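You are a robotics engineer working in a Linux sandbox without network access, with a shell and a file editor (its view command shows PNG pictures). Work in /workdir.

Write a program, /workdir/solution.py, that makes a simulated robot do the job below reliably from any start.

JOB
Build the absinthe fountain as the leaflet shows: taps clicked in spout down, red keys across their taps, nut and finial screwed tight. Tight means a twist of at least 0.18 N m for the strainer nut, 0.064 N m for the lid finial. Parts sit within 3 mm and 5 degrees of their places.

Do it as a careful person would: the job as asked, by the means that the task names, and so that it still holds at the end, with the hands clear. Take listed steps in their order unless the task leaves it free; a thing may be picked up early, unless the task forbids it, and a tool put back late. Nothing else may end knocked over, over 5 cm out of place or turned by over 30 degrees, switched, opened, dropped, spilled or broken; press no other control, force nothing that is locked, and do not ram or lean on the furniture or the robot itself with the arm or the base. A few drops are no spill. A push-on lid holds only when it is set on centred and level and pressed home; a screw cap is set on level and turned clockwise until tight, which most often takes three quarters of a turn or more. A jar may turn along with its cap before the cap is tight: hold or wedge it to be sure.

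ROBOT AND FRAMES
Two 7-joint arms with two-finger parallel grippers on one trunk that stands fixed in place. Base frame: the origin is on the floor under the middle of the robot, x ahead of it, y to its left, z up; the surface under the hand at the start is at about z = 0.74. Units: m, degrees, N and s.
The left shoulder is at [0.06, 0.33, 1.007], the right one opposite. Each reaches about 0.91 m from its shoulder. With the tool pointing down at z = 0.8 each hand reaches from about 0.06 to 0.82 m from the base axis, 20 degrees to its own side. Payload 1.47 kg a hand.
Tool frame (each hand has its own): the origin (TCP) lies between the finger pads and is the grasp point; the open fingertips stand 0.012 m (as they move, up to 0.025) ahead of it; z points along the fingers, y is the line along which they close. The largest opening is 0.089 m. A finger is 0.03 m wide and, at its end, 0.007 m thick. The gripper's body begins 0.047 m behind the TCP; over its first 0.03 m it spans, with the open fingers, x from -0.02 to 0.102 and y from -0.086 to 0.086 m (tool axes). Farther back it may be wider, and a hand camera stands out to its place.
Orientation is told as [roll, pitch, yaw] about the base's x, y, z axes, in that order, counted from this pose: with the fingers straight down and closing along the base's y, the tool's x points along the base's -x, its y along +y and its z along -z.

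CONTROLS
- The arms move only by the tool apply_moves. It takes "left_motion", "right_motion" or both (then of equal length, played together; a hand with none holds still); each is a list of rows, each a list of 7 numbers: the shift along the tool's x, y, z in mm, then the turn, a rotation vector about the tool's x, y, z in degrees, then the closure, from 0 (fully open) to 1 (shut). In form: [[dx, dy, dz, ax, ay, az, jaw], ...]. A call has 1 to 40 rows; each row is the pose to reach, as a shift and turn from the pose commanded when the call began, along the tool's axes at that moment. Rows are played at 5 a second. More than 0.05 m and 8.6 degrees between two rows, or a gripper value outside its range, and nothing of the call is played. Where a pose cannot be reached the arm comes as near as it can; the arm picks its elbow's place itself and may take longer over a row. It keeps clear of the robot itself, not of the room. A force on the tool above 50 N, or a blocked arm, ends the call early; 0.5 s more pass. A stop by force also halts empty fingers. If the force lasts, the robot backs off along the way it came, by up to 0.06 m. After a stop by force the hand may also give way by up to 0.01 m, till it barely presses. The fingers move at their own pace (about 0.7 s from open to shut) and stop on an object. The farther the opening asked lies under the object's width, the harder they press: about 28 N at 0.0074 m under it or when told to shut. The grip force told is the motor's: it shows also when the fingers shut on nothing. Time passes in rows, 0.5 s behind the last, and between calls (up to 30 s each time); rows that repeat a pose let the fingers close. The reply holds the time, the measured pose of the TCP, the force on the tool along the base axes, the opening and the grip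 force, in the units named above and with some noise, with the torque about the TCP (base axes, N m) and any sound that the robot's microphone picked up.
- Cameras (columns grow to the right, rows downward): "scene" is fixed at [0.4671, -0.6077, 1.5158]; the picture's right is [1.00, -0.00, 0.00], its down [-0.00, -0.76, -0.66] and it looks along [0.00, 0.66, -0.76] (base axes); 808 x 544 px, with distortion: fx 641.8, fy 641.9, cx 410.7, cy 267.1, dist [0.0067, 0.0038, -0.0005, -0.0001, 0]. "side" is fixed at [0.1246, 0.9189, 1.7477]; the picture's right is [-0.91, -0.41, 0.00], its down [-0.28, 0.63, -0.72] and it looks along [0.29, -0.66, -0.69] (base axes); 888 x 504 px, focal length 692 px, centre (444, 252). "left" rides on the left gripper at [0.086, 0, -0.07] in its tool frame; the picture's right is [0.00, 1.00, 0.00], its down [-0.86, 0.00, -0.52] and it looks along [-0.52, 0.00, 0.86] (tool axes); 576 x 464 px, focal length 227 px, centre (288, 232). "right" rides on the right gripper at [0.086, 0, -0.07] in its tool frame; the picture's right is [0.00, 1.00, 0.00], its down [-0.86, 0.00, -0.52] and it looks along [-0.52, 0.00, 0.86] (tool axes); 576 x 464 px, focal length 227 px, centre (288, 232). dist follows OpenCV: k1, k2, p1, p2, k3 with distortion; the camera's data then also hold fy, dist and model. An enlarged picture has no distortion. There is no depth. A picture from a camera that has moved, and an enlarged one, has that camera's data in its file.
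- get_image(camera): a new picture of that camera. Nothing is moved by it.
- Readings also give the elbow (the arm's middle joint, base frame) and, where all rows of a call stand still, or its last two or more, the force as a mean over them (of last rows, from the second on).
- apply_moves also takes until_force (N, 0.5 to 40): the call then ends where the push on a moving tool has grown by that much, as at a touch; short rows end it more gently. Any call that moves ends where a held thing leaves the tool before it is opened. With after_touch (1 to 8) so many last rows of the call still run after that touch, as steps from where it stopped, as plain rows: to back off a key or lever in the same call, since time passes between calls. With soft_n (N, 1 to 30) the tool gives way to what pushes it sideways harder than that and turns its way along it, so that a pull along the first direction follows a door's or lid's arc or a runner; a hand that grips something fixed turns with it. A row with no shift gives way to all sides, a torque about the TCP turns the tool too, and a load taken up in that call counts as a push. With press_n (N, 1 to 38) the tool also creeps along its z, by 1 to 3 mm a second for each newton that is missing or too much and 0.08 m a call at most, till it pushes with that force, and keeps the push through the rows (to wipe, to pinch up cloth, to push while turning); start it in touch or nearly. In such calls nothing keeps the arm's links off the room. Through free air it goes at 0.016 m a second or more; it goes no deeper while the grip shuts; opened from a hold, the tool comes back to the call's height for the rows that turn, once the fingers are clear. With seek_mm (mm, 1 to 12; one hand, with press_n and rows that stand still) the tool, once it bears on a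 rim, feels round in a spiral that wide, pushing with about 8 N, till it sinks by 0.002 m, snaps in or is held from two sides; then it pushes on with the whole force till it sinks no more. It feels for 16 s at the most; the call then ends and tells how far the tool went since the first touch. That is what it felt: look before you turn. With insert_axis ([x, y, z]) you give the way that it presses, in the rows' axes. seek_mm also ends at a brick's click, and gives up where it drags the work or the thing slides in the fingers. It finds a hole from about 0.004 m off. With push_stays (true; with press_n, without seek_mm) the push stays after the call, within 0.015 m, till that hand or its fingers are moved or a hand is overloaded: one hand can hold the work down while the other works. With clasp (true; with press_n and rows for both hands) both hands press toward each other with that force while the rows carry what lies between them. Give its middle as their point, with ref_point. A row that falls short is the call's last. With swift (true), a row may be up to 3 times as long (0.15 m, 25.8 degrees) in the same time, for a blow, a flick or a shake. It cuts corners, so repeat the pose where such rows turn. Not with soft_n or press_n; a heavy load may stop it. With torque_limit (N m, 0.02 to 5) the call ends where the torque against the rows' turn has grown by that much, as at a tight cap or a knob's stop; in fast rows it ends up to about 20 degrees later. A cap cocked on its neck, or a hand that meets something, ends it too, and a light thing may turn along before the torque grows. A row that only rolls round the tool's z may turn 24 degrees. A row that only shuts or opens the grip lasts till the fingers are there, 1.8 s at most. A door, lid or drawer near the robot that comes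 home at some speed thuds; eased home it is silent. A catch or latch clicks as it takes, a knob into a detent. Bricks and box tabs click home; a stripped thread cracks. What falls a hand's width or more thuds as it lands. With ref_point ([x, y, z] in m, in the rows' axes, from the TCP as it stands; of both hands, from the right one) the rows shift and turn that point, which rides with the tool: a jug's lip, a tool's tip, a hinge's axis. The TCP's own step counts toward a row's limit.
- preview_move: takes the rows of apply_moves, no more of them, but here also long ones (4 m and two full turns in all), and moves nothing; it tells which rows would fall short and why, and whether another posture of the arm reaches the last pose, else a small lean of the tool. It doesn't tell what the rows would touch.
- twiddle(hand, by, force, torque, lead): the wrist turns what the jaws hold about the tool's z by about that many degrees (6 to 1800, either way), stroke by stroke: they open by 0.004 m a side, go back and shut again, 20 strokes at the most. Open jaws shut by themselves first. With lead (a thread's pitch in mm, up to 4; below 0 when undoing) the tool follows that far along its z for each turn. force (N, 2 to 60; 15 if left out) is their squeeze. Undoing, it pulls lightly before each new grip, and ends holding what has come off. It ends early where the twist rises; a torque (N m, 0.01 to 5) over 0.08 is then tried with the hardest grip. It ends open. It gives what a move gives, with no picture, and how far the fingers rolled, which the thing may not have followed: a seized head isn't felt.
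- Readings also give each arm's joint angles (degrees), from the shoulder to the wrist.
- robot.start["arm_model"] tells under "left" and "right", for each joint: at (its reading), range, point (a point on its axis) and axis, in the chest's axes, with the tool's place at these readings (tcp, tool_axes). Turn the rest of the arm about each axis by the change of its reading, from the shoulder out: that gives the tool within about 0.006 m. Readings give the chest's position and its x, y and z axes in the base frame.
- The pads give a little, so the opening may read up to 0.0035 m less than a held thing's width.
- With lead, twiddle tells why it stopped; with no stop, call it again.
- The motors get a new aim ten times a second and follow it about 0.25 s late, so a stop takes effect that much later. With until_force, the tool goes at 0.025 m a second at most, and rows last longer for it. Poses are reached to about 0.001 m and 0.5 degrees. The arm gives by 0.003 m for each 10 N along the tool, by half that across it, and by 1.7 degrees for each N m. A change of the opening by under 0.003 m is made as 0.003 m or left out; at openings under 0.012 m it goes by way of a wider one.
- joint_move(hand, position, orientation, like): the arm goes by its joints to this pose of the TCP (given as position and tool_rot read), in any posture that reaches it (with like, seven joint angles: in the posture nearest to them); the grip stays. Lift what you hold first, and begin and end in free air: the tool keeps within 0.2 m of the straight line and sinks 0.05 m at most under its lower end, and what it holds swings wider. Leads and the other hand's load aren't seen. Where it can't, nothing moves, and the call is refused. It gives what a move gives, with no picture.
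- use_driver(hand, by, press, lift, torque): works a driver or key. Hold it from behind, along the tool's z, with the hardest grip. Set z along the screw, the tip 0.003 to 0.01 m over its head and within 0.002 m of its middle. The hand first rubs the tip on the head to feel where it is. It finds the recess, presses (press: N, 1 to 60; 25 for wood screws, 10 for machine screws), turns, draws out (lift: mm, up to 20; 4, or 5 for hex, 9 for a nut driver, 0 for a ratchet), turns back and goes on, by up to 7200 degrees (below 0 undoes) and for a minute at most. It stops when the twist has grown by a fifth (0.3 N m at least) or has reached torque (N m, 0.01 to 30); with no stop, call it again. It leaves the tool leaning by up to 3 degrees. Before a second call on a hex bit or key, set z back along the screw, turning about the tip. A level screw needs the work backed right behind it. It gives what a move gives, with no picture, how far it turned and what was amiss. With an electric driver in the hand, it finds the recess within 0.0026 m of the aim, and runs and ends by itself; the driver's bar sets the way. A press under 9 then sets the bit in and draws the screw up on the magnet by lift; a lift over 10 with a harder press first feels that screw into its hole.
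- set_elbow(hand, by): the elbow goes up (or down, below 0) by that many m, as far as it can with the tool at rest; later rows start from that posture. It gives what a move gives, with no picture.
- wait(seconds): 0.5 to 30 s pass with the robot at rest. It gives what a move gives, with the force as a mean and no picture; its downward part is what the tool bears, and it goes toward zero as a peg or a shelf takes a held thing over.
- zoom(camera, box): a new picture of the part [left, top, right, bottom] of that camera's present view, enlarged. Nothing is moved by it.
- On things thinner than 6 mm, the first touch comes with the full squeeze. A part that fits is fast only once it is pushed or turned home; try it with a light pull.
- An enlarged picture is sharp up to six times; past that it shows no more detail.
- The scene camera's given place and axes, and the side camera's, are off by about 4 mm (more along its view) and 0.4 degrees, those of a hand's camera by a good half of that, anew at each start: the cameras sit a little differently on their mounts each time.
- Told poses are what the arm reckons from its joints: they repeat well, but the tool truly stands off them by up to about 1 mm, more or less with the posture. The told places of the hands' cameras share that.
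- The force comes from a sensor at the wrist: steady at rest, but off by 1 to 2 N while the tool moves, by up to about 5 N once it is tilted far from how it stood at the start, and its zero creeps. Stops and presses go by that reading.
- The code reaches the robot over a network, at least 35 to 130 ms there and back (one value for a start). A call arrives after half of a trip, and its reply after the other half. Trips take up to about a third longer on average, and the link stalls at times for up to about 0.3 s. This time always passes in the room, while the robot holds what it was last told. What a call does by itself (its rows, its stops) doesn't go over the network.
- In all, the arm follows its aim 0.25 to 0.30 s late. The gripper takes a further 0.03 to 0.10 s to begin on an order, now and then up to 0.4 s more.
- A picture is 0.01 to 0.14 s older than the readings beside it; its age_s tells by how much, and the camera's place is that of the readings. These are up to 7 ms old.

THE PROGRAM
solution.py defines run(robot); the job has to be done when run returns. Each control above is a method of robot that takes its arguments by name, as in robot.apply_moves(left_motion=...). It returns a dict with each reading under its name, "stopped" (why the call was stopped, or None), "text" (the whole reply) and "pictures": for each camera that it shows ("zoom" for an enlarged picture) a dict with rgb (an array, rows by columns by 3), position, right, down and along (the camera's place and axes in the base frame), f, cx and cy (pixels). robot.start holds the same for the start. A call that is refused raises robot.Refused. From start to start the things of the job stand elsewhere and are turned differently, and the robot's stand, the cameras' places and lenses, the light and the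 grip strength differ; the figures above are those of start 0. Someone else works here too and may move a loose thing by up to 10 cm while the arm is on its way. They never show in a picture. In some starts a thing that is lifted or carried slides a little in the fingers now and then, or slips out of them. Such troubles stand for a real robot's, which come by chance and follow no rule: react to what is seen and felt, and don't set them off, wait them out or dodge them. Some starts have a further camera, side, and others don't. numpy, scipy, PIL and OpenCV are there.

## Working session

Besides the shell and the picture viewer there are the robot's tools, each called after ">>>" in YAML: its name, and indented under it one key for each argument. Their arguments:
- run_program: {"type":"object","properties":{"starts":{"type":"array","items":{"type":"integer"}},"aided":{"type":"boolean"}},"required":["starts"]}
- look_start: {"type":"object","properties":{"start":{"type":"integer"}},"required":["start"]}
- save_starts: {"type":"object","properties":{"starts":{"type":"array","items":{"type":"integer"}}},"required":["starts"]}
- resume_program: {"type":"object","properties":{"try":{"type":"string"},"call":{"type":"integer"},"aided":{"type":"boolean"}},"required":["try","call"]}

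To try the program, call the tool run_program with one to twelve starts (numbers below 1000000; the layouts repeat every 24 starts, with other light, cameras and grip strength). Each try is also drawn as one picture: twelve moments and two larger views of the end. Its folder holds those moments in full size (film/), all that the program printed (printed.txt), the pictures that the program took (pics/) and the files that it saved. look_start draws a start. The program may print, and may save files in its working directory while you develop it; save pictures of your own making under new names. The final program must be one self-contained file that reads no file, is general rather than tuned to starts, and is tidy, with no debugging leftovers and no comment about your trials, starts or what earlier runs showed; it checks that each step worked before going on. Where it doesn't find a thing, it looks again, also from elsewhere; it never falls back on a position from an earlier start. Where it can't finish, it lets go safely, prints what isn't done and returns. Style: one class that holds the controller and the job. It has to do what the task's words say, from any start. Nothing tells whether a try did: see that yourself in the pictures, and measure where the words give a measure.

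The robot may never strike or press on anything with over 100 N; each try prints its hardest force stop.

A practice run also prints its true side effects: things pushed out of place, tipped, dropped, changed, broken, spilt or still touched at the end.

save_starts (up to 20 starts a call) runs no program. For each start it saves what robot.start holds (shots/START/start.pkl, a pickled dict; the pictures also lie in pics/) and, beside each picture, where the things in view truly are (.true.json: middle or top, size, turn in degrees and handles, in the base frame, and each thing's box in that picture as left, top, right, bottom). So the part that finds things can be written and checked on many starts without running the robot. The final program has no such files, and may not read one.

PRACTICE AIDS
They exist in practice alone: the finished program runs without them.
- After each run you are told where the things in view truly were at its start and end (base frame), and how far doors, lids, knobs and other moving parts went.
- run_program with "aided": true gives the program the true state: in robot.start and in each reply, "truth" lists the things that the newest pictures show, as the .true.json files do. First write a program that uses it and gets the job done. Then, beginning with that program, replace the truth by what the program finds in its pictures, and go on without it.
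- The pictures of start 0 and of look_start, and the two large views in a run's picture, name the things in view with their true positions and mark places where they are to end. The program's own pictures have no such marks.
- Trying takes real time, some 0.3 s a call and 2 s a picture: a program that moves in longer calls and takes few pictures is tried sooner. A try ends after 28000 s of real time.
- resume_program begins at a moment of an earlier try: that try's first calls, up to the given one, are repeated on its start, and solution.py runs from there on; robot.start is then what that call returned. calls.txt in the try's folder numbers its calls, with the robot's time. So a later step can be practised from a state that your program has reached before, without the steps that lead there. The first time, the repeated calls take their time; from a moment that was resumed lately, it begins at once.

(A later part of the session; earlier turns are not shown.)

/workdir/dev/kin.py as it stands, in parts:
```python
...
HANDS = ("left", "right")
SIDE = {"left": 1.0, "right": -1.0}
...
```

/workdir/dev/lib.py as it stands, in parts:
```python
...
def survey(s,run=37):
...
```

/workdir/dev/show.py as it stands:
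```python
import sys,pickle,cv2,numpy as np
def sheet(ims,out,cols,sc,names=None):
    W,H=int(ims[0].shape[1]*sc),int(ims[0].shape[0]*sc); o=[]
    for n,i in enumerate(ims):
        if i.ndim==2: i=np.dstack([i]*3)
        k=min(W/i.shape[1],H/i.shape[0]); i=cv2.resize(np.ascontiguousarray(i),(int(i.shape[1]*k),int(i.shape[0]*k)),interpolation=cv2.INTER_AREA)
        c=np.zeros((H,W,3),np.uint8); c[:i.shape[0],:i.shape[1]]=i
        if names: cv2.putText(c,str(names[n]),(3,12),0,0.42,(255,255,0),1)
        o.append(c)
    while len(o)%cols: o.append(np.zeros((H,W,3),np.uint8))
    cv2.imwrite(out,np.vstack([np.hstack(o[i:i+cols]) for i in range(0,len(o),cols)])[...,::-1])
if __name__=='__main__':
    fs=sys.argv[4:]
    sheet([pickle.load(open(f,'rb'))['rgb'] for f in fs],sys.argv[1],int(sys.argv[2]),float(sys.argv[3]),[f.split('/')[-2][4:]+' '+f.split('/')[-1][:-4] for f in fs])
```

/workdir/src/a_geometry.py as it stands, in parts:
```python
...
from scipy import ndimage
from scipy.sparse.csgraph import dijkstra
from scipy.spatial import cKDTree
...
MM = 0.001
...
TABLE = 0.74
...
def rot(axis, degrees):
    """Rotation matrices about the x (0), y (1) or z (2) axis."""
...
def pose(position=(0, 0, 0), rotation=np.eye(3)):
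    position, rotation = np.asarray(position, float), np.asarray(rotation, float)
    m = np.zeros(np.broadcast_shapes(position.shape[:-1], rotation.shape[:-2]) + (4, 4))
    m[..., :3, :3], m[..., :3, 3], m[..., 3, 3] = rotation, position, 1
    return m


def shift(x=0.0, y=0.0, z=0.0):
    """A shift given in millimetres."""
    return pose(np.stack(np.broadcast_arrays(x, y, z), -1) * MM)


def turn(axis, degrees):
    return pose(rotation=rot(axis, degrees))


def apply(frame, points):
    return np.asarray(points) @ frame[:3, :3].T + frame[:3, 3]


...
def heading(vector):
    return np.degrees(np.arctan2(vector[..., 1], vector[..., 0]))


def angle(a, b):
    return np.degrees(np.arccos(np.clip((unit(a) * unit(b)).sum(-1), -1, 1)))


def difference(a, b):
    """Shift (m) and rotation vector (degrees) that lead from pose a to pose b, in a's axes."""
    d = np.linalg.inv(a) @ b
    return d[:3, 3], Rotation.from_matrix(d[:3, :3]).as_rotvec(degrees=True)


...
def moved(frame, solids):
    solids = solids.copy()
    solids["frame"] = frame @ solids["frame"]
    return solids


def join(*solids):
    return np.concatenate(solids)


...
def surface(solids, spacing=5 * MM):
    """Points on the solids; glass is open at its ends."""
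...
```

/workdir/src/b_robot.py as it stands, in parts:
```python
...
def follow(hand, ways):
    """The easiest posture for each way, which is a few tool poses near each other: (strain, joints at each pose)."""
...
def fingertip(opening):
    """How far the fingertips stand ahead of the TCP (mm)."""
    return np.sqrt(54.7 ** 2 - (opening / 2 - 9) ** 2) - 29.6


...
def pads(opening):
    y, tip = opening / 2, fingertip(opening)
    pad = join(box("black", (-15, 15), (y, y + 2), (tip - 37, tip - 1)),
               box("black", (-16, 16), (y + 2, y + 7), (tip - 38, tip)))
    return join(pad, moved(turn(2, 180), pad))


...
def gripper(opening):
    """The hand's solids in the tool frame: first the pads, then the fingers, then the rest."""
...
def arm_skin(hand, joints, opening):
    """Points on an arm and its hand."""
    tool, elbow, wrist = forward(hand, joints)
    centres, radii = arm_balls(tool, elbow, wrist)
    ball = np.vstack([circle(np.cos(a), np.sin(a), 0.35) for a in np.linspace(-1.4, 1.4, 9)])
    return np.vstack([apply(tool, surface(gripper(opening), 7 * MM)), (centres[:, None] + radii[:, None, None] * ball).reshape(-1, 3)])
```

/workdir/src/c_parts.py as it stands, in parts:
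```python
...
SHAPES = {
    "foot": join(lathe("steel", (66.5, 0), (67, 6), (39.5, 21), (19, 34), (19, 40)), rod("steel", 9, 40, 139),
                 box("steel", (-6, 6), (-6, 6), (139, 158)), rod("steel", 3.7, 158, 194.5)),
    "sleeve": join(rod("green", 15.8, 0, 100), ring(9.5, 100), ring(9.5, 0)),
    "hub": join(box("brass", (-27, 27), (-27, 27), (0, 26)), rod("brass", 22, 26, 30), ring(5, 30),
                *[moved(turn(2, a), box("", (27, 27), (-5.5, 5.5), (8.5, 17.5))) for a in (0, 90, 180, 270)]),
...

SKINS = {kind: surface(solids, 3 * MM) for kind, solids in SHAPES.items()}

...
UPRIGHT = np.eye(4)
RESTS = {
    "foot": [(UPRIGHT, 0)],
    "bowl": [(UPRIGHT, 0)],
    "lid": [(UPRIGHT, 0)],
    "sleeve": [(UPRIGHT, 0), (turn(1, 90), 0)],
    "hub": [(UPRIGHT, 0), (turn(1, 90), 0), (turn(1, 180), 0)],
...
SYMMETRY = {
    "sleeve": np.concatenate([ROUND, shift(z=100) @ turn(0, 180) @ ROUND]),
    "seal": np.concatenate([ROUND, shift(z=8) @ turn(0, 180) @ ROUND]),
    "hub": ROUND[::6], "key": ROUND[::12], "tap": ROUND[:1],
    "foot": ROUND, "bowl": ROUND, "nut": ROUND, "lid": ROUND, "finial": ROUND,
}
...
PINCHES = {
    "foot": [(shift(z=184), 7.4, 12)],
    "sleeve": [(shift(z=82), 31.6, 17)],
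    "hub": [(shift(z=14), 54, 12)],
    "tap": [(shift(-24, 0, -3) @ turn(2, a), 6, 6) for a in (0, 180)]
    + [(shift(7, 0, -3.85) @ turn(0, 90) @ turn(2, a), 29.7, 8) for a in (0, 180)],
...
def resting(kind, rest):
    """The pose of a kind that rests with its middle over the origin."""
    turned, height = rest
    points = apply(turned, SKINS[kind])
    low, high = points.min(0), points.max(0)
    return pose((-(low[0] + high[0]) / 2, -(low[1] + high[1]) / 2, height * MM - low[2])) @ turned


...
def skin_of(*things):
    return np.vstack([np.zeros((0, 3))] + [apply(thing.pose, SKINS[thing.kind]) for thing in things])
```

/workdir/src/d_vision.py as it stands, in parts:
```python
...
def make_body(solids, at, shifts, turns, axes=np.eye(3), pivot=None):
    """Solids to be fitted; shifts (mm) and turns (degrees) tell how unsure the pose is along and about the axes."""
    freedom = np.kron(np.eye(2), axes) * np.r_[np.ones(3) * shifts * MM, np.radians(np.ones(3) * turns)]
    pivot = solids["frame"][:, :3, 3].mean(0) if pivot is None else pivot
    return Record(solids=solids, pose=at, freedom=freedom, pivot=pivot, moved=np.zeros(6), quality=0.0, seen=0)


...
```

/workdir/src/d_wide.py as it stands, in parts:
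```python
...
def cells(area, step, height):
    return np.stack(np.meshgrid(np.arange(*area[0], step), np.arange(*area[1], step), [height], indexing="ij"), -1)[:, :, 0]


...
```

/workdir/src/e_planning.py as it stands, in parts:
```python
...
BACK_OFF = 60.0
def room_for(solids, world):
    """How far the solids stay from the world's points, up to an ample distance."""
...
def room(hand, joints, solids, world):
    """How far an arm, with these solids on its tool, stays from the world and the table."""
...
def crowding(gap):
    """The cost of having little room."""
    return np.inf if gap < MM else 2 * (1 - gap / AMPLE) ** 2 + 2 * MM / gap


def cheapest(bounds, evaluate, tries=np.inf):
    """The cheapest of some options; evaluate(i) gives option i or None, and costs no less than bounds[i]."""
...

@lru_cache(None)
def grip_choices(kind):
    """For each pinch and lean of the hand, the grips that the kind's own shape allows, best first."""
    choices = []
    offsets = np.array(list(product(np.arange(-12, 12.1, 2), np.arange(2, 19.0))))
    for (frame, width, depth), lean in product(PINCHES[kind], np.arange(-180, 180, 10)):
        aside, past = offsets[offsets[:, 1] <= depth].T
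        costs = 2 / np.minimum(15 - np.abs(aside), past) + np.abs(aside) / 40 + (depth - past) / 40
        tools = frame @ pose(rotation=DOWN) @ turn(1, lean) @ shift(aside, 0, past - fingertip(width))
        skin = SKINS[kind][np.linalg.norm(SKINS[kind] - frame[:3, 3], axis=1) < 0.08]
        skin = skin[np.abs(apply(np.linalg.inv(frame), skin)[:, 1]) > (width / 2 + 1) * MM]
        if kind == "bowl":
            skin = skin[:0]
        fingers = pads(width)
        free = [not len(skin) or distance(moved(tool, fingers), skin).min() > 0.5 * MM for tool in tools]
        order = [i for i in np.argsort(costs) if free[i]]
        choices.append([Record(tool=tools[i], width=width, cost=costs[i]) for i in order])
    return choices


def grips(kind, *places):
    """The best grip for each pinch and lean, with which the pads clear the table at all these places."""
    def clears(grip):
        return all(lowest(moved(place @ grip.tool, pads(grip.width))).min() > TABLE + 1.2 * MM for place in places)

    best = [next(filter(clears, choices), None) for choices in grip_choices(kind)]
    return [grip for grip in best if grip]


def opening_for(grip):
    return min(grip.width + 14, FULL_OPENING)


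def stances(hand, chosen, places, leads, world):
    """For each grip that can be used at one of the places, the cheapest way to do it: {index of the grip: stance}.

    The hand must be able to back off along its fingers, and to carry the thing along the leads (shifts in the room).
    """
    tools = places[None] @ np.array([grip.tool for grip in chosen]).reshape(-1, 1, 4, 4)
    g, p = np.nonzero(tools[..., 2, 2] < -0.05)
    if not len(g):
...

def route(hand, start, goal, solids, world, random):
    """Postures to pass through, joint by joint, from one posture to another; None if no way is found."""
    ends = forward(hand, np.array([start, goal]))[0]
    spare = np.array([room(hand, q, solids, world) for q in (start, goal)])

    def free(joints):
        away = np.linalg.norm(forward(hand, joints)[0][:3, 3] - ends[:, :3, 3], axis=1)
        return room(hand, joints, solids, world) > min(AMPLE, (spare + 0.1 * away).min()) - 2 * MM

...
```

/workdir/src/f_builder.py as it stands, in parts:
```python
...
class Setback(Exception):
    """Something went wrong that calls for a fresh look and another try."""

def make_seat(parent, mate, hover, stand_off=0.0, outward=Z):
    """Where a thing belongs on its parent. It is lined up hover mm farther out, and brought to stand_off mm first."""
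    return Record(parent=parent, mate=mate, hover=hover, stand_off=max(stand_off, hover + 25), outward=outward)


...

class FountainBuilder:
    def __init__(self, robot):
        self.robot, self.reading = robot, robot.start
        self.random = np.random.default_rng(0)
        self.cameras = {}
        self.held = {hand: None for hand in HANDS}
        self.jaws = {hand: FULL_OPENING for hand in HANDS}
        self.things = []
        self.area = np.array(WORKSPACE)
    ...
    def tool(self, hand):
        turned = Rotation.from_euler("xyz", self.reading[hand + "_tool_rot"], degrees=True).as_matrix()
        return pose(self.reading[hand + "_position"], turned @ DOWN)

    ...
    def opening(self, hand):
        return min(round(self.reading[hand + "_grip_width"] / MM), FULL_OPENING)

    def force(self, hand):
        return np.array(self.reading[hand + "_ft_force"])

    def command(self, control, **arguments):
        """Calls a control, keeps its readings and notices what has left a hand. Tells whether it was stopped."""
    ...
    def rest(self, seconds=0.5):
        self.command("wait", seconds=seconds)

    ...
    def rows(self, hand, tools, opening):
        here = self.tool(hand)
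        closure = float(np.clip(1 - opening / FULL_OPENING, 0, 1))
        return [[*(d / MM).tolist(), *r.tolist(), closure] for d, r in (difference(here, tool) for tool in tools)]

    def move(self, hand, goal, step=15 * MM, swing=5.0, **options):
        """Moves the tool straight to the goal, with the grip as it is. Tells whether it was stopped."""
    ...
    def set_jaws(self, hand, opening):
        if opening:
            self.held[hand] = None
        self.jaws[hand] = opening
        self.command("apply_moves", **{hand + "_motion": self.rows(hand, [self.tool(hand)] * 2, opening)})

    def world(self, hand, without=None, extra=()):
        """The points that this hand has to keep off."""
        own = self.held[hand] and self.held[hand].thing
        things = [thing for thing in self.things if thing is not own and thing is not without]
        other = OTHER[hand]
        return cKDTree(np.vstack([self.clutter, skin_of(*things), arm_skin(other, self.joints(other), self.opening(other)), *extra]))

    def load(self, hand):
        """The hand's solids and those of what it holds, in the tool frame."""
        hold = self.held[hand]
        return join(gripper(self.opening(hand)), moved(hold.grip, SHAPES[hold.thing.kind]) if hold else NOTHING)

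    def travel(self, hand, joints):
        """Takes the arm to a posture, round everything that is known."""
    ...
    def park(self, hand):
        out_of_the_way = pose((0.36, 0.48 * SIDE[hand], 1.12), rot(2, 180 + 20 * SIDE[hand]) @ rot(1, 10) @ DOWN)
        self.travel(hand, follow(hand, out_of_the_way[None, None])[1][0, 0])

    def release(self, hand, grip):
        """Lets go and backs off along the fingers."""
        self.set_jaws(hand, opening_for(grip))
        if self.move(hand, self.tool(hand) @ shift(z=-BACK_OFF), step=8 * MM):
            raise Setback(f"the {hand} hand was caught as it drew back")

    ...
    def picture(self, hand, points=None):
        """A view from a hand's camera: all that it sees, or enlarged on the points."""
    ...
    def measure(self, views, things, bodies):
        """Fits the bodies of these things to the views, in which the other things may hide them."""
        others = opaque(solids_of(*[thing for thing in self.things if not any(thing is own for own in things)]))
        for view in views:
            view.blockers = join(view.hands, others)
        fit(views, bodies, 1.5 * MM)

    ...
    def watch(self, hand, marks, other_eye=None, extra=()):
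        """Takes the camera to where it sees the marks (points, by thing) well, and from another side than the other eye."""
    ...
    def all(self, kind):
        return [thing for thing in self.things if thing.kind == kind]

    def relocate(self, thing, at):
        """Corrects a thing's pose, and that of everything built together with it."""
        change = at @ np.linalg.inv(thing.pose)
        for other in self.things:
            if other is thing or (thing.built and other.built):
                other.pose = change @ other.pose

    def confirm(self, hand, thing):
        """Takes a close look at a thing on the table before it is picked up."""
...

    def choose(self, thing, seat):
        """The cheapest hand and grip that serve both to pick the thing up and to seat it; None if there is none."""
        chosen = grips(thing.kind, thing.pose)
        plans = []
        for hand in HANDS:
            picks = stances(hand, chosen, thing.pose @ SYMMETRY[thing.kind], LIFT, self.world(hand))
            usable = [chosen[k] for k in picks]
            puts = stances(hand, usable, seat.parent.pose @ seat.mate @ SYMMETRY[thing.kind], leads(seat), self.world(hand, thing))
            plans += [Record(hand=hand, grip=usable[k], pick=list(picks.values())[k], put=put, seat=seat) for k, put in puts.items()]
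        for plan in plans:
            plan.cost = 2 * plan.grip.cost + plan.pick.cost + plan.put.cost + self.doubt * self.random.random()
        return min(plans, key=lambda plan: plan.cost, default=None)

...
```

```bash
cd /workdir && python3 - <<'E'
p='src/e_planning.py'; s=open(p).read()
i=s.index('@lru_cache(None)\ndef grip_choices'); j=s.index('def route(')
s=s[:i]+'''@lru_cache(None)
def grip_choices(kind):
    """For each pinch and lean of the hand, the grips that the kind's own shape allows, best first."""
    choices = []
    offsets = np.array(list(product(np.arange(-13, 13.1), np.arange(2, 19.0))))
    for (frame, width, depth), lean in product(PINCHES[kind], np.arange(-180, 180, 5 if kind == "tap" else 10)):
        aside, past = offsets[offsets[:, 1] <= depth].T
        costs = 4 / np.minimum(15 - np.abs(aside), past) + np.abs(aside) / 20 + (depth - past) / 20
        leaning = frame @ pose(rotation=DOWN) @ turn(1, lean)
        x, y, z = apply(np.linalg.inv(leaning), SKINS[kind]).T / MM
        wider = (np.abs(y) > width / 2 + 1) & (np.abs(y) < width / 2 + 8) & (z > -40) & (kind != "bowl")
        struck = ((np.abs(x[wider] - aside[:, None]) < 16.3) & (z[wider] < past[:, None] + 0.5)).any(1)
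        tools = leaning @ shift(aside, 0, past - fingertip(width))
        choices.append([Record(tool=tools[i], width=width, cost=costs[i]) for i in np.argsort(costs) if not struck[i]])
    return [choice for choice in choices if choice]


def grips(kind, places, supports):
    """The best grip for each pinch and lean with which the pads clear the table and the supports at all the places."""
    def clears(grip):
        return all(room_for(moved(place @ grip.tool, pads(grip.width)), supports) > 1.5 * MM for place in places)

    best = []
    for choice in grip_choices(kind):
        tools = np.array(places)[:, None] @ np.array([grip.tool for grip in choice])
        tips = tools[..., 2, :] @ np.array([(x * MM, 0, fingertip(choice[0].width) * MM, 1) for x in (-16, 16)]).T
        usable = ((tips.min(-1) > TABLE + 1.3 * MM) & (tools[..., 2, 2] < 0)).all(0)
        best.append(next((grip for grip, ok in zip(choice, usable) if ok and clears(grip)), None))
    return [grip for grip in best if grip]


def opening_for(grip):
    return min(round(grip.width) + 14, FULL_OPENING)


def stances(hand, chosen, places, leads, world):
    """For each grip that can be used at one of the places, the cheapest way to stand so, by the grip's id.

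    The hand must be able to back off along its fingers, and to carry the thing along the leads (shifts in the room).
    """
    tools = places[None] @ np.array([grip.tool for grip in chosen]).reshape(-1, 1, 4, 4)
    g, p = np.nonzero(tools[..., 2, 2] < -0.1)
    if not len(g):
        return {}
    ways = np.stack([tools[g, p], tools[g, p] @ shift(z=-25), tools[g, p] @ shift(z=-BACK_OFF)]
                    + [pose(lead) @ tools[g, p] for lead in leads], 1)
    strain, joints = follow(hand, ways)
    strain += 0.7 * (1 + ways[:, 0, 2, 2])

    def evaluate(i):
        solids = gripper(opening_for(chosen[g[i]]))
        gaps = []
        for q in joints[i]:
            gaps.append(room(hand, q, solids, world))
            if gaps[-1] < MM:
                return None
        body = room(hand, joints[i, 0], solids[12:], world)
        return Record(cost=strain[i] + crowding(min(gaps)) / 3 + crowding(body - 3 * MM) + crowding(gaps[2] - 4 * MM),
                      hand=hand, grip=chosen[g[i]], index=p[i], joints=joints[i], tool=ways[i, 0])

    found = [cheapest(np.where(g == k, strain, np.inf), evaluate, 8) for k in np.unique(g)]
    return {(hand, id(stance.grip)): stance for stance in found if stance}


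def pairs(picks, puts):
    """The plans that use the same hand and grip at both ends."""
    return [Record(pick=pick, put=puts[key], cost=pick.grip.cost + pick.cost + puts[key].cost)
            for key, pick in picks.items() if key in puts]


'''+s[j:]
open(p,'w').write(s)

p='src/c_parts.py'; s=open(p).read()
s=s.replace('''[(shift(-24, 0, -3) @ turn(2, a), 6, 6) for a in (0, 180)]''','''[(shift(-25, 0, -3) @ turn(2, a), 6, 9) for a in (0, 180)]''')
s=s.replace("SKINS = {kind: surface(solids, 3 * MM)","SKINS = {kind: surface(solids, (2 if kind in (\"tap\", \"key\") else 3) * MM)")
open(p,'w').write(s)

p='src/f_builder.py'; s=open(p).read()
i=s.index('def make_seat'); j=s.index('class FountainBuilder')
s=s[:i]+'''def make_seat(parent, mate, hover, rise=25.0, outward=Z):
    """Where a thing belongs on its parent. It is lined up hover mm farther out, and gets there from rise mm higher."""
    return Record(parent=parent, mate=mate, hover=hover, rise=rise, outward=outward)


def leads(seat):
    """Shifts from a seat to places along the way to it."""
    out = seat.parent.pose[:3, :3] @ seat.outward * seat.hover * MM
    return [out * t for t in np.linspace(0, 1, int(seat.hover / 45) + 2)[1:]] + [out + Z * seat.rise * MM]


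LIFT = [Z * 45 * MM]


'''+s[j:]
i=s.index('    def choose('); 
s=s[:i]+'''    def supports(self):
        """The things close over which the pads may have to reach."""
        return cKDTree(skin_of(*[thing for thing in self.things if "holder" in thing.kind or (thing.built and thing.kind == "hub")]))

    def options(self, kind, chosen, place, way, without=None):
        """The stances of both hands for these grips on a thing at this place."""
        return {key: stance for hand in HANDS
                for key, stance in stances(hand, chosen, place @ SYMMETRY[kind], way, self.world(hand, without)).items()}

    def seatings(self, thing, chosen, seat):
        return self.options(thing.kind, chosen, seat.parent.pose @ seat.mate, leads(seat), thing)

    def choose(self, things, seats):
        """Shares the things out to the seats and gives the plan for the hardest pair; None if none can go straight there."""
        kind = things[0].kind
        picks = [self.options(kind, grips(kind, [thing.pose], self.supports()), thing.pose, LIFT) for thing in things]
        chosen = list({id(pick.grip): pick.grip for found in picks for pick in found.values()}.values())
        puts = [self.seatings(things[0], chosen, seat) for seat in seats]
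        plans = {(i, j): pairs(picks[i], puts[j]) for i in range(len(things)) for j in range(len(seats))}
        costs = np.full((len(things), len(seats)), 50.0)
        for (i, j), found in plans.items():
            for plan in found:
                plan.thing, plan.seat = things[i], seats[j]
                plan.cost += self.doubt * self.random.random()
                costs[i, j] = min(costs[i, j], plan.cost)
        for pair in sorted(zip(*linear_sum_assignment(costs)), key=lambda pair: -costs[pair]):
            found = plans[pair]
            best = cheapest([plan.cost for plan in found], lambda k: self.with_backing(found[k]))
            if best:
                return best
        return None

    def with_backing(self, plan):
        """The plan with, for a tap, a stance in which the other hand holds the stem against the push."""
        if plan.thing.kind != "tap":
            return plan
        hand, foot = OTHER[plan.put.hand], self.all("foot")[0]
        across = heading(plan.seat.parent.pose[:3, :3] @ plan.seat.outward) + 90
        askew = np.array([0, -15, 15, 180, 165, 195])
        places = pose(foot.pose[:3, 3], rot(2, across + askew))
        pusher = arm_skin(plan.put.hand, plan.put.joints[0], 20)
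        found = stances(hand, grips("foot", places[:1], self.supports()), places, [], self.world(hand, extra=[pusher]))
        plan.backing = min(found.values(), key=lambda stance: stance.cost + stance.grip.cost, default=None)
        if plan.backing:
            plan.backing.place = places[plan.backing.index]
            plan.cost += plan.backing.cost
            return plan
        return None

    def free_spots(self, thing, count):
        """Places on the table with the most room round them, within easy reach."""
        grid = cells(((self.area[0, 0] + 0.07, 0.7), (max(self.area[1, 0] + 0.07, -0.35), 0.35)), 10 * MM, TABLE).reshape(-1, 3)
        others = np.vstack([self.clutter, skin_of(*[other for other in self.things if other is not thing])])
        space = cKDTree(others[:, :2]).query(grid[:, :2])[0] - np.ptp(SKINS[thing.kind]) / 2
        worth = np.minimum(space, 0.06) - 0.1 * np.linalg.norm(grid[:, :2] - (0.5, 0), axis=1)
        worth[space < 12 * MM] = -np.inf
        spots = []
        while len(spots) < count and worth.max() > -np.inf:
            spots.append(grid[worth.argmax()])
            worth[np.linalg.norm(grid - spots[-1], axis=1) < 0.08] = -np.inf
        return spots

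    def stopover(self, thing, seats, rest):
        """A plan to put the thing down in this rest, such that it can be picked up for one of the seats."""
        kind, lying = thing.kind, resting(thing.kind, rest)
        level = pose(Z * TABLE) @ lying
        picks = self.options(kind, grips(kind, [thing.pose, level], self.supports()), thing.pose, LIFT)
        later = grips(kind, [level], self.supports())
        later = list({id(put.grip): put for seat in seats for put in self.seatings(thing, later, seat).values()}.values())
        puts = {key: put for seat in seats for key, put in self.seatings(thing, [put.grip for put in later], seat).items()}
        first = list({id(pick.grip): pick.grip for pick in picks.values()}.values())
        yaws = [0] if rest[0] is UPRIGHT and len(SYMMETRY[kind]) > 4 else np.arange(0, 360, 30)
        plans = []
        for spot, yaw in product(self.free_spots(thing, 4), self.random.permutation(yaws)):
            place = pose(spot, rot(2, yaw)) @ lying
            onward = first and pairs(self.options(kind, [put.grip for put in later], place, LIFT, thing), puts)
            for plan in pairs(picks, self.options(kind, first, place, [Z * 30 * MM], thing)) if onward else ():
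                plan.cost += min(other.cost for other in onward) + self.doubt * self.random.random()
                plan.thing, plan.place = thing, place
                plans.append(plan)
            if len({id(plan.place) for plan in plans}) >= 3:
                break
        return min(plans, key=lambda plan: plan.cost, default=None)

    def close_on(self, hand, tool, grip):
        """Brings the open pads to the tool pose and shuts them."""
        self.move(hand, tool @ shift(z=-BACK_OFF + 5))
        self.set_jaws(hand, opening_for(grip))
        stopped = self.move(hand, tool @ shift(z=-8), step=5 * MM, until_force=6)
        stopped = stopped or self.move(hand, tool, step=2 * MM, until_force=6)
        if stopped and np.linalg.norm(difference(self.tool(hand), tool)[0]) > 2 * MM:
            raise Setback(f"the {hand} hand met something before it could grip")
        self.set_jaws(hand, 0)
        if not -4 < self.opening(hand) - grip.width < 3:
            raise Setback(f"the {hand} hand closed to {self.opening(hand)} mm instead of {grip.width}")

    def take(self, plan):
        """Picks a thing up from the table. Tells whether it did; a close look may call for another plan."""
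        thing, hand, grip = plan.thing, plan.pick.hand, plan.pick.grip
        self.travel(hand, plan.pick.joints[2])
        self.set_jaws(hand, 50)
        if not self.confirm(hand, thing):
            return False
        thing.pose = thing.pose @ SYMMETRY[thing.kind][plan.pick.index]
        self.close_on(hand, thing.pose @ grip.tool, grip)
        self.held[hand] = Record(thing=thing, grip=np.linalg.inv(grip.tool))
        if self.move(hand, pose(LIFT[0]) @ self.tool(hand), step=6 * MM):
            raise Setback(f"the {thing.kind} doesn't lift freely")
        return True

    def carried(self, hand):
        """What a hand holds, to be fitted: it may have slid and turned between the pads."""
        hold = self.held[hand]
        return make_body(SHAPES[hold.thing.kind], hold.thing.pose, (2.5, 0.6, 2.5), (1.5, 4, 2.5), self.tool(hand)[:3, :3],
                         apply(np.linalg.inv(hold.grip), (0, 0, 0.015)))

    def put_down(self, plan):
        """Sets the held thing down on the table."""
        hand, thing = plan.put.hand, plan.thing
        self.travel(hand, plan.put.joints[-1])
        self.watch(OTHER[hand], [(thing, skin_of(thing))], apply(self.tool(hand), CAMERA[:3, 3]),
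                   [arm_skin(hand, q, self.opening(hand)) for q in plan.put.joints])
        body = self.carried(hand)
        self.measure([self.picture(h, skin_of(thing)) for h in (hand, OTHER[hand])], [thing], [body])
        if body.quality > 0.35:
            self.held[hand].grip = np.linalg.inv(self.tool(hand)) @ body.pose
        goal = plan.place @ SYMMETRY[thing.kind][plan.put.index] @ np.linalg.inv(self.held[hand].grip)
        self.move(hand, pose(Z * 8 * MM) @ goal, step=4 * MM, until_force=5)
        self.move(hand, pose(Z * -3 * MM) @ goal, step=MM, until_force=3)
        self.release(hand, plan.put.grip)
        thing.pose = plan.place

    def fetch(self, kind, seats):
        """Gets a thing of this kind into a hand, with a grip that suits one of the seats, and gives the plan."""
        for _ in range(5):
            for hand in HANDS:
                self.park(hand)
            things = [thing for thing in self.all(kind) if not thing.built]
            if not things:
                raise Setback(f"no {kind} was found")
            plan = self.choose(things, seats)
            if plan:
                if self.take(plan):
                    return plan
                continue
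            rests = sorted((rest for rest in RESTS[kind] if not rest[1]), key=lambda rest: rest[0] is not UPRIGHT)
            plan = next(filter(None, (self.stopover(thing, seats, rest) for thing in things for rest in rests)), None)
            if not plan:
                raise Setback(f"no hand can get at the {kind}")
            if self.take(plan):
                self.put_down(plan)
        raise Setback(f"the {kind} won't lie so that it can be fitted")

    def seat_pose(self, plan, out=0.0):
        """The tool pose that has the held thing so many mm out from its seat."""
        seat = plan.seat
        mate = pose(seat.outward * out * MM) @ seat.mate @ SYMMETRY[plan.thing.kind][plan.put.index]
        return seat.parent.pose @ mate @ np.linalg.inv(self.held[plan.put.hand].grip)

    def line_up(self, plan):
        """Brings the held thing before its seat and corrects it by what both cameras see."""
        hand, seat, thing = plan.put.hand, plan.seat, plan.thing
        parent, other, hold = seat.parent, OTHER[hand], self.held[hand]
        self.travel(hand, plan.put.joints[-1])
        own, theirs = skin_of(thing), skin_of(parent)
        gaps = cKDTree(own).query(theirs)[0]
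        theirs = theirs[gaps < gaps.min() + 30 * MM]
        gaps = cKDTree(theirs).query(own)[0]
        self.watch(other, [(thing, own[gaps < gaps.min() + 30 * MM]), (parent, theirs)], apply(self.tool(hand), CAMERA[:3, 3]),
                   [arm_skin(hand, q, self.opening(hand)) for q in plan.put.joints])
        for attempt in range(5):
            views = [self.picture(h, np.vstack([skin_of(thing), theirs])) for h in (hand, other)]
            carried = self.carried(hand)
            fixed = make_body(SHAPES[parent.kind], parent.pose, (2, 2, 0.6), (0, 0, 2), pivot=np.zeros(3))
            self.measure(views, [thing, parent], [fixed, carried])
            if min(carried.quality, fixed.quality) < 0.35:
                raise Setback(f"the {thing.kind} and the {parent.kind} aren't seen as they should be")
            hold.grip = np.linalg.inv(self.tool(hand)) @ carried.pose
            self.relocate(parent, fixed.pose)
            goal = self.seat_pose(plan, seat.hover)
            d, r = difference(carried.pose, goal @ hold.grip)
            self.move(hand, goal, step=6 * MM, swing=3)
            if np.linalg.norm(d) < 0.8 * MM and np.linalg.norm(r) < 1.5:
                return
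        raise Setback(f"the {thing.kind} can't be lined up")

    def short(self, plan):
        """How many mm the held thing is short of its seat."""
        outward = plan.seat.parent.pose[:3, :3] @ plan.seat.outward
        return (self.tool(plan.put.hand) - self.seat_pose(plan))[:3, 3] @ outward / MM

    def feed(self, plan, force, out=-1.5):
        """Moves the held thing toward its seat till it meets this force; tells how many mm it is still short."""
        self.move(plan.put.hand, self.seat_pose(plan, out), step=2 * MM, until_force=force)
        return self.short(plan)

    def let_be(self, plan):
        """Lets go of a seated thing and checks by a picture that it sits in its place."""
        hand, thing, seat = plan.put.hand, plan.thing, plan.seat
        self.release(hand, plan.put.grip)
        thing.pose = place = seat.parent.pose @ seat.mate @ SYMMETRY[thing.kind][plan.put.index]
        views = [self.picture(h, skin_of(thing)) for h in (hand, OTHER[hand])]
        body = make_body(SHAPES[thing.kind], place, 1.5, (1, 1, 3))
        self.measure(views, [thing], [body])
        d, r = difference(place, body.pose)
        self.report(f"{thing.kind} seated, off by {np.round(d / MM, 1)} mm {np.round(r, 1)} deg, quality {body.quality:.2f}")
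        thing.built = True

    # ------------------------------------------------------------ the steps

    def read_foot(self):
        """Takes a close look at the stem from two sides, to learn how its square is turned."""
        foot = self.all("foot")[0]
        top = skin_of(foot)
        top = top[top[:, 2] > TABLE + 0.125]
        self.watch("left", [(foot, top)])
        self.watch("right", [(foot, top)], apply(self.tool("left"), CAMERA[:3, 3]))
        views = [self.picture(hand, top) for hand in HANDS]
        bodies = [make_body(SHAPES["foot"], pose(foot.pose[:3, 3], rot(2, yaw)), (2, 2, 0.6), (0, 0, 6)) for yaw in range(0, 90, 15)]
        for body in bodies:
            self.measure(views, [foot], [body])
        foot.pose, foot.built = max(bodies, key=lambda body: body.quality).pose, True

    def set_on(self, kind, seats):
        """Lowers a thing onto its seat."""
        plan = self.fetch(kind, seats)
        self.line_up(plan)
        short = self.feed(plan, 5)
        if short > 2:
            raise Setback(f"the {kind} stops {short:.0f} mm short of its seat")
        self.let_be(plan)
        return plan

    def click_in(self, seats):
        """Pushes a tap into a socket while the other hand holds the stem."""
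        plan = self.fetch("tap", seats)
        hand, other, foot = plan.put.hand, plan.backing.hand, self.all("foot")[0]
        self.line_up(plan)
        short = self.feed(plan, 3, 5)
        if short > 8:
            raise Setback("the tap doesn't enter its socket")
        self.travel(other, plan.backing.joints[2])
        body = make_body(SHAPES["foot"], foot.pose, (2, 2, 0.6), 0)
        top = skin_of(foot)
        self.measure([self.picture(other, top[top[:, 2] > TABLE + 0.16])], [foot], [body])
        self.close_on(other, pose(body.pose[:3, 3], plan.backing.place[:3, :3]) @ plan.backing.grip.tool, plan.backing.grip)
        inward = -plan.seat.parent.pose[:3, :3] @ plan.seat.outward
        zero = self.force(hand)
        for _ in range(30):
            self.command("apply_moves", **{h + "_motion": self.rows(h, [pose(inward * step * MM) @ self.tool(h)] * 2, 0)
                                           for h, step in ((hand, 0.9), (other, -0.6))})
            push = (zero - self.force(hand)) @ inward
            if "snap" in self.reading["text"] or push > 44:
                break
        for _ in range(4):
            push = (zero - self.force(hand)) @ inward
            if abs(push) > 2.5:
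                self.command("apply_moves", **{h + "_motion": self.rows(h, [pose(inward * step * push * MM) @ self.tool(h)] * 2, 0)
                                               for h, step in ((hand, -0.18), (other, 0.15))})
        self.release(other, plan.backing.grip)
        self.let_be(plan)
        return plan

    def report(self, text):
        print(f"{self.reading['clock']:.0f} s: {text}")

    def fill(self, step, seats):
        """Repeats a step till all the seats are taken."""
        while seats:
            taken = step(seats).seat
            seats = [seat for seat in seats if seat is not taken]

    def build(self):
        self.survey()
        self.read_foot()
        foot = self.all("foot")[0]
        self.set_on("sleeve", [make_seat(foot, shift(z=40), 159)])
        self.set_on("hub", [make_seat(foot, shift(z=140), 59)])
        hub = self.all("hub")[0]
        self.fill(self.click_in, [make_seat(hub, turn(2, a) @ shift(70.5, 0, 13) @ turn(2, 180), 18, 35, rot(2, a) @ X) for a in (0, 90, 180, 270)])
        self.fill(lambda seats: self.set_on("key", seats), [make_seat(tap, shift(z=-4) @ turn(2, 90), 19) for tap in self.all("tap")])
        self.set_on("seal", [make_seat(foot, shift(z=170), 29)])
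        self.set_on("bowl", [make_seat(foot, shift(z=178), 21)])


def run(robot):
    FountainBuilder(robot).build()
'''
open(p,'w').write(s)
p='src/a_geometry.py'; s=open(p).read()
s=s.replace("from scipy.sparse.csgraph","from scipy.optimize import linear_sum_assignment\nfrom scipy.sparse.csgraph")
open(p,'w').write(s)
E
cat > dev/t2.py <<'E'
from lib import *
import time
class Fake: pass
def builder(s):
    r=Fake(); r.start={}; b=FountainBuilder(r)
    for h in HANDS:
        T=pose((0.36, 0.48 * SIDE[h], 1.12), rot(2, 180 + 20 * SIDE[h]) @ rot(1, 10) @ DOWN); q=follow(h,T[None,None])[1][0,0]
        r.start.update({h+'_joint angles':q,h+'_grip_width':0.0887})
    b.things,b.area,b.clutter=pickle.load(open(f'/workdir/tmp/world{s}.pkl','rb'))
    h=b.all('hub')[0]
    if h.pose[2,2]<0: h.pose=h.rivals[0]
    return b
def lean(T): return round(angle(T[:3,2],-Z))
if __name__=='__main__':
  for s in map(int,sys.argv[1:]):
    b=builder(s); foot=b.all('foot')[0]; foot.pose=pose(foot.pose[:3,3]); out=[]; t0=time.time()
    d=lambda p:f"{p.pick.hand[0]}{p.pick.grip.width:.0f}/{lean(p.pick.tool)}/{lean(p.put.tool)}={p.cost:.1f}"
    def do(k,seats):
        out.append(k+':')
        while seats:
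            T=[t for t in b.all(k) if not t.built]
            if not T: break
            p=b.choose(T,seats)
            if not p:
                t1=time.time()
                rests = sorted((rest for rest in RESTS[k] if not rest[1]), key=lambda rest: rest[0] is not UPRIGHT)
                q=next(filter(None, (b.stopover(t, seats, rest) for t in T for rest in rests)), None) if k!='tap' else None
                if q: out.append(f'[{d(q)} {q.place[2,2]:.0f} {time.time()-t1:.0f}s]'); q.thing.pose=q.place; p=b.choose(T,seats)
            out.append(d(p)+(f'(b{lean(p.backing.tool)} {heading(p.seat.outward):.0f})' if k=='tap' else '') if p else 'NONE')
            t,seat=(p.thing,p.seat) if p else (T[0],seats[0])
            t.pose=seat.parent.pose@seat.mate; t.built=True; seats=[x for x in seats if x is not seat]
    g=lambda k:b.all(k)[0]
    do('sleeve',[make_seat(foot,shift(z=40),159)]); do('hub',[make_seat(foot,shift(z=140),59)])
    do('tap',[make_seat(g('hub'),turn(2,a)@shift(70.5,0,13)@turn(2,180),18,35,rot(2,a)@X) for a in (0,90,180,270)])
    do('key',[make_seat(t,shift(z=-4)@turn(2,90),19) for t in b.all('tap')])
    do('seal',[make_seat(foot,shift(z=170),29)]); do('bowl',[make_seat(foot,shift(z=178),21)]); do('nut',[make_seat(foot,shift(z=183),16,75)])
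    do('lid',[make_seat(foot,shift(z=257),11)]); do('finial',[make_seat(g('lid'),shift(z=39),16)])
    print(s,np.round(foot.pose[:2,3],2),' '.join(out),f'{time.time()-t0:.0f}s',flush=True)
E
(python3 dev/t2.py 0 1 2 3 > tmp/o1) & (python3 dev/t2.py 4 5 6 7 > tmp/o2); wait; cat tmp/o1 tmp/o2
```

```text
Still running in the background as job /tmp/bash_jobs.1000/cb37c491a7c8 (pid 4385).
```

```bash
cd /workdir; ls; ls src dev; wc -l src/*; cat /tmp/bash_jobs.1000/cb37c491a7c8/rc; ps aux | grep python | head; echo; cat tmp/o1 | tail -40; echo; cat tmp/o2 | tail -40
```

```text
dev
pics
runs
shots
solution.py
src
start0
tmp
dev:
e1.py
e10.py
e11.py
e12.py
e13.py
e14.py
e15.py
e16.py
e17.py
e18.py
e19.py
e2.py
e20.py
e21.py
e22.py
e23.py
e24.py
e25.py
e26.py
e27.py
e28.py
e29.py
e3.py
e30.py
e4.py
e5.py
e6.py
e7.py
e8.py
e9.py
geo.py
kin.py
lib.py
mk.sh
shapefit.py
sheet.py
show.py
t.py
t2.py
t3.py
xlib.py
y.py

src:
a_geometry.py
b_robot.py
c_parts.py
d_vision.py
d_wide.py
e_planning.py
f_builder.py
  245 src/a_geometry.py
  121 src/b_robot.py
  100 src/c_parts.py
  129 src/d_vision.py
  202 src/d_wide.py
  154 src/e_planning.py
  546 src/f_builder.py
 1497 total
agent     4419  0.0  0.0   4320  2648 ?        S    09:52   0:00 grep python

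0 [0.62 0.04] sleeve: l32/50/50=2.8 hub: r54/10/10=3.2 tap: l6/15/15=6.9(b80 0) r6/15/15=5.5(b0 -90) l6/0/0=5.8(b60 90) r6/15/15=5.4(b20 180) key: l23/0/0=3.1 l23/30/30=3.0 r23/0/0=2.5 NONE seal: r42/10/10=4.1 bowl: l6/10/10=2.2 nut: NONE lid: l22/10/10=3.1 finial: r23/20/80=4.6 417s

4 [0.62 0.09] sleeve: r32/50/50=3.3 hub: r54/10/10=3.4 tap: l6/15/15=6.7(b80 0) r6/25/25=5.6(b0 -90) l6/5/5=5.8(b50 90) r6/35/35=5.5(b0 180) key: l23/30/30=4.2 r23/10/10=2.8 l23/10/10=2.7 r23/10/10=2.6 seal: r42/10/10=4.5 bowl: l6/0/0=2.1 nut: [r26/48/40=6.6 1 5s] l26/10/10=2.2 lid: l22/10/10=3.0 finial: [r23/0/0=8.3 -0 5s] r23/20/80=4.5 413scat: /tmp/bash_jobs.1000/cb37c491a7c8/rc: No such file or directory
```

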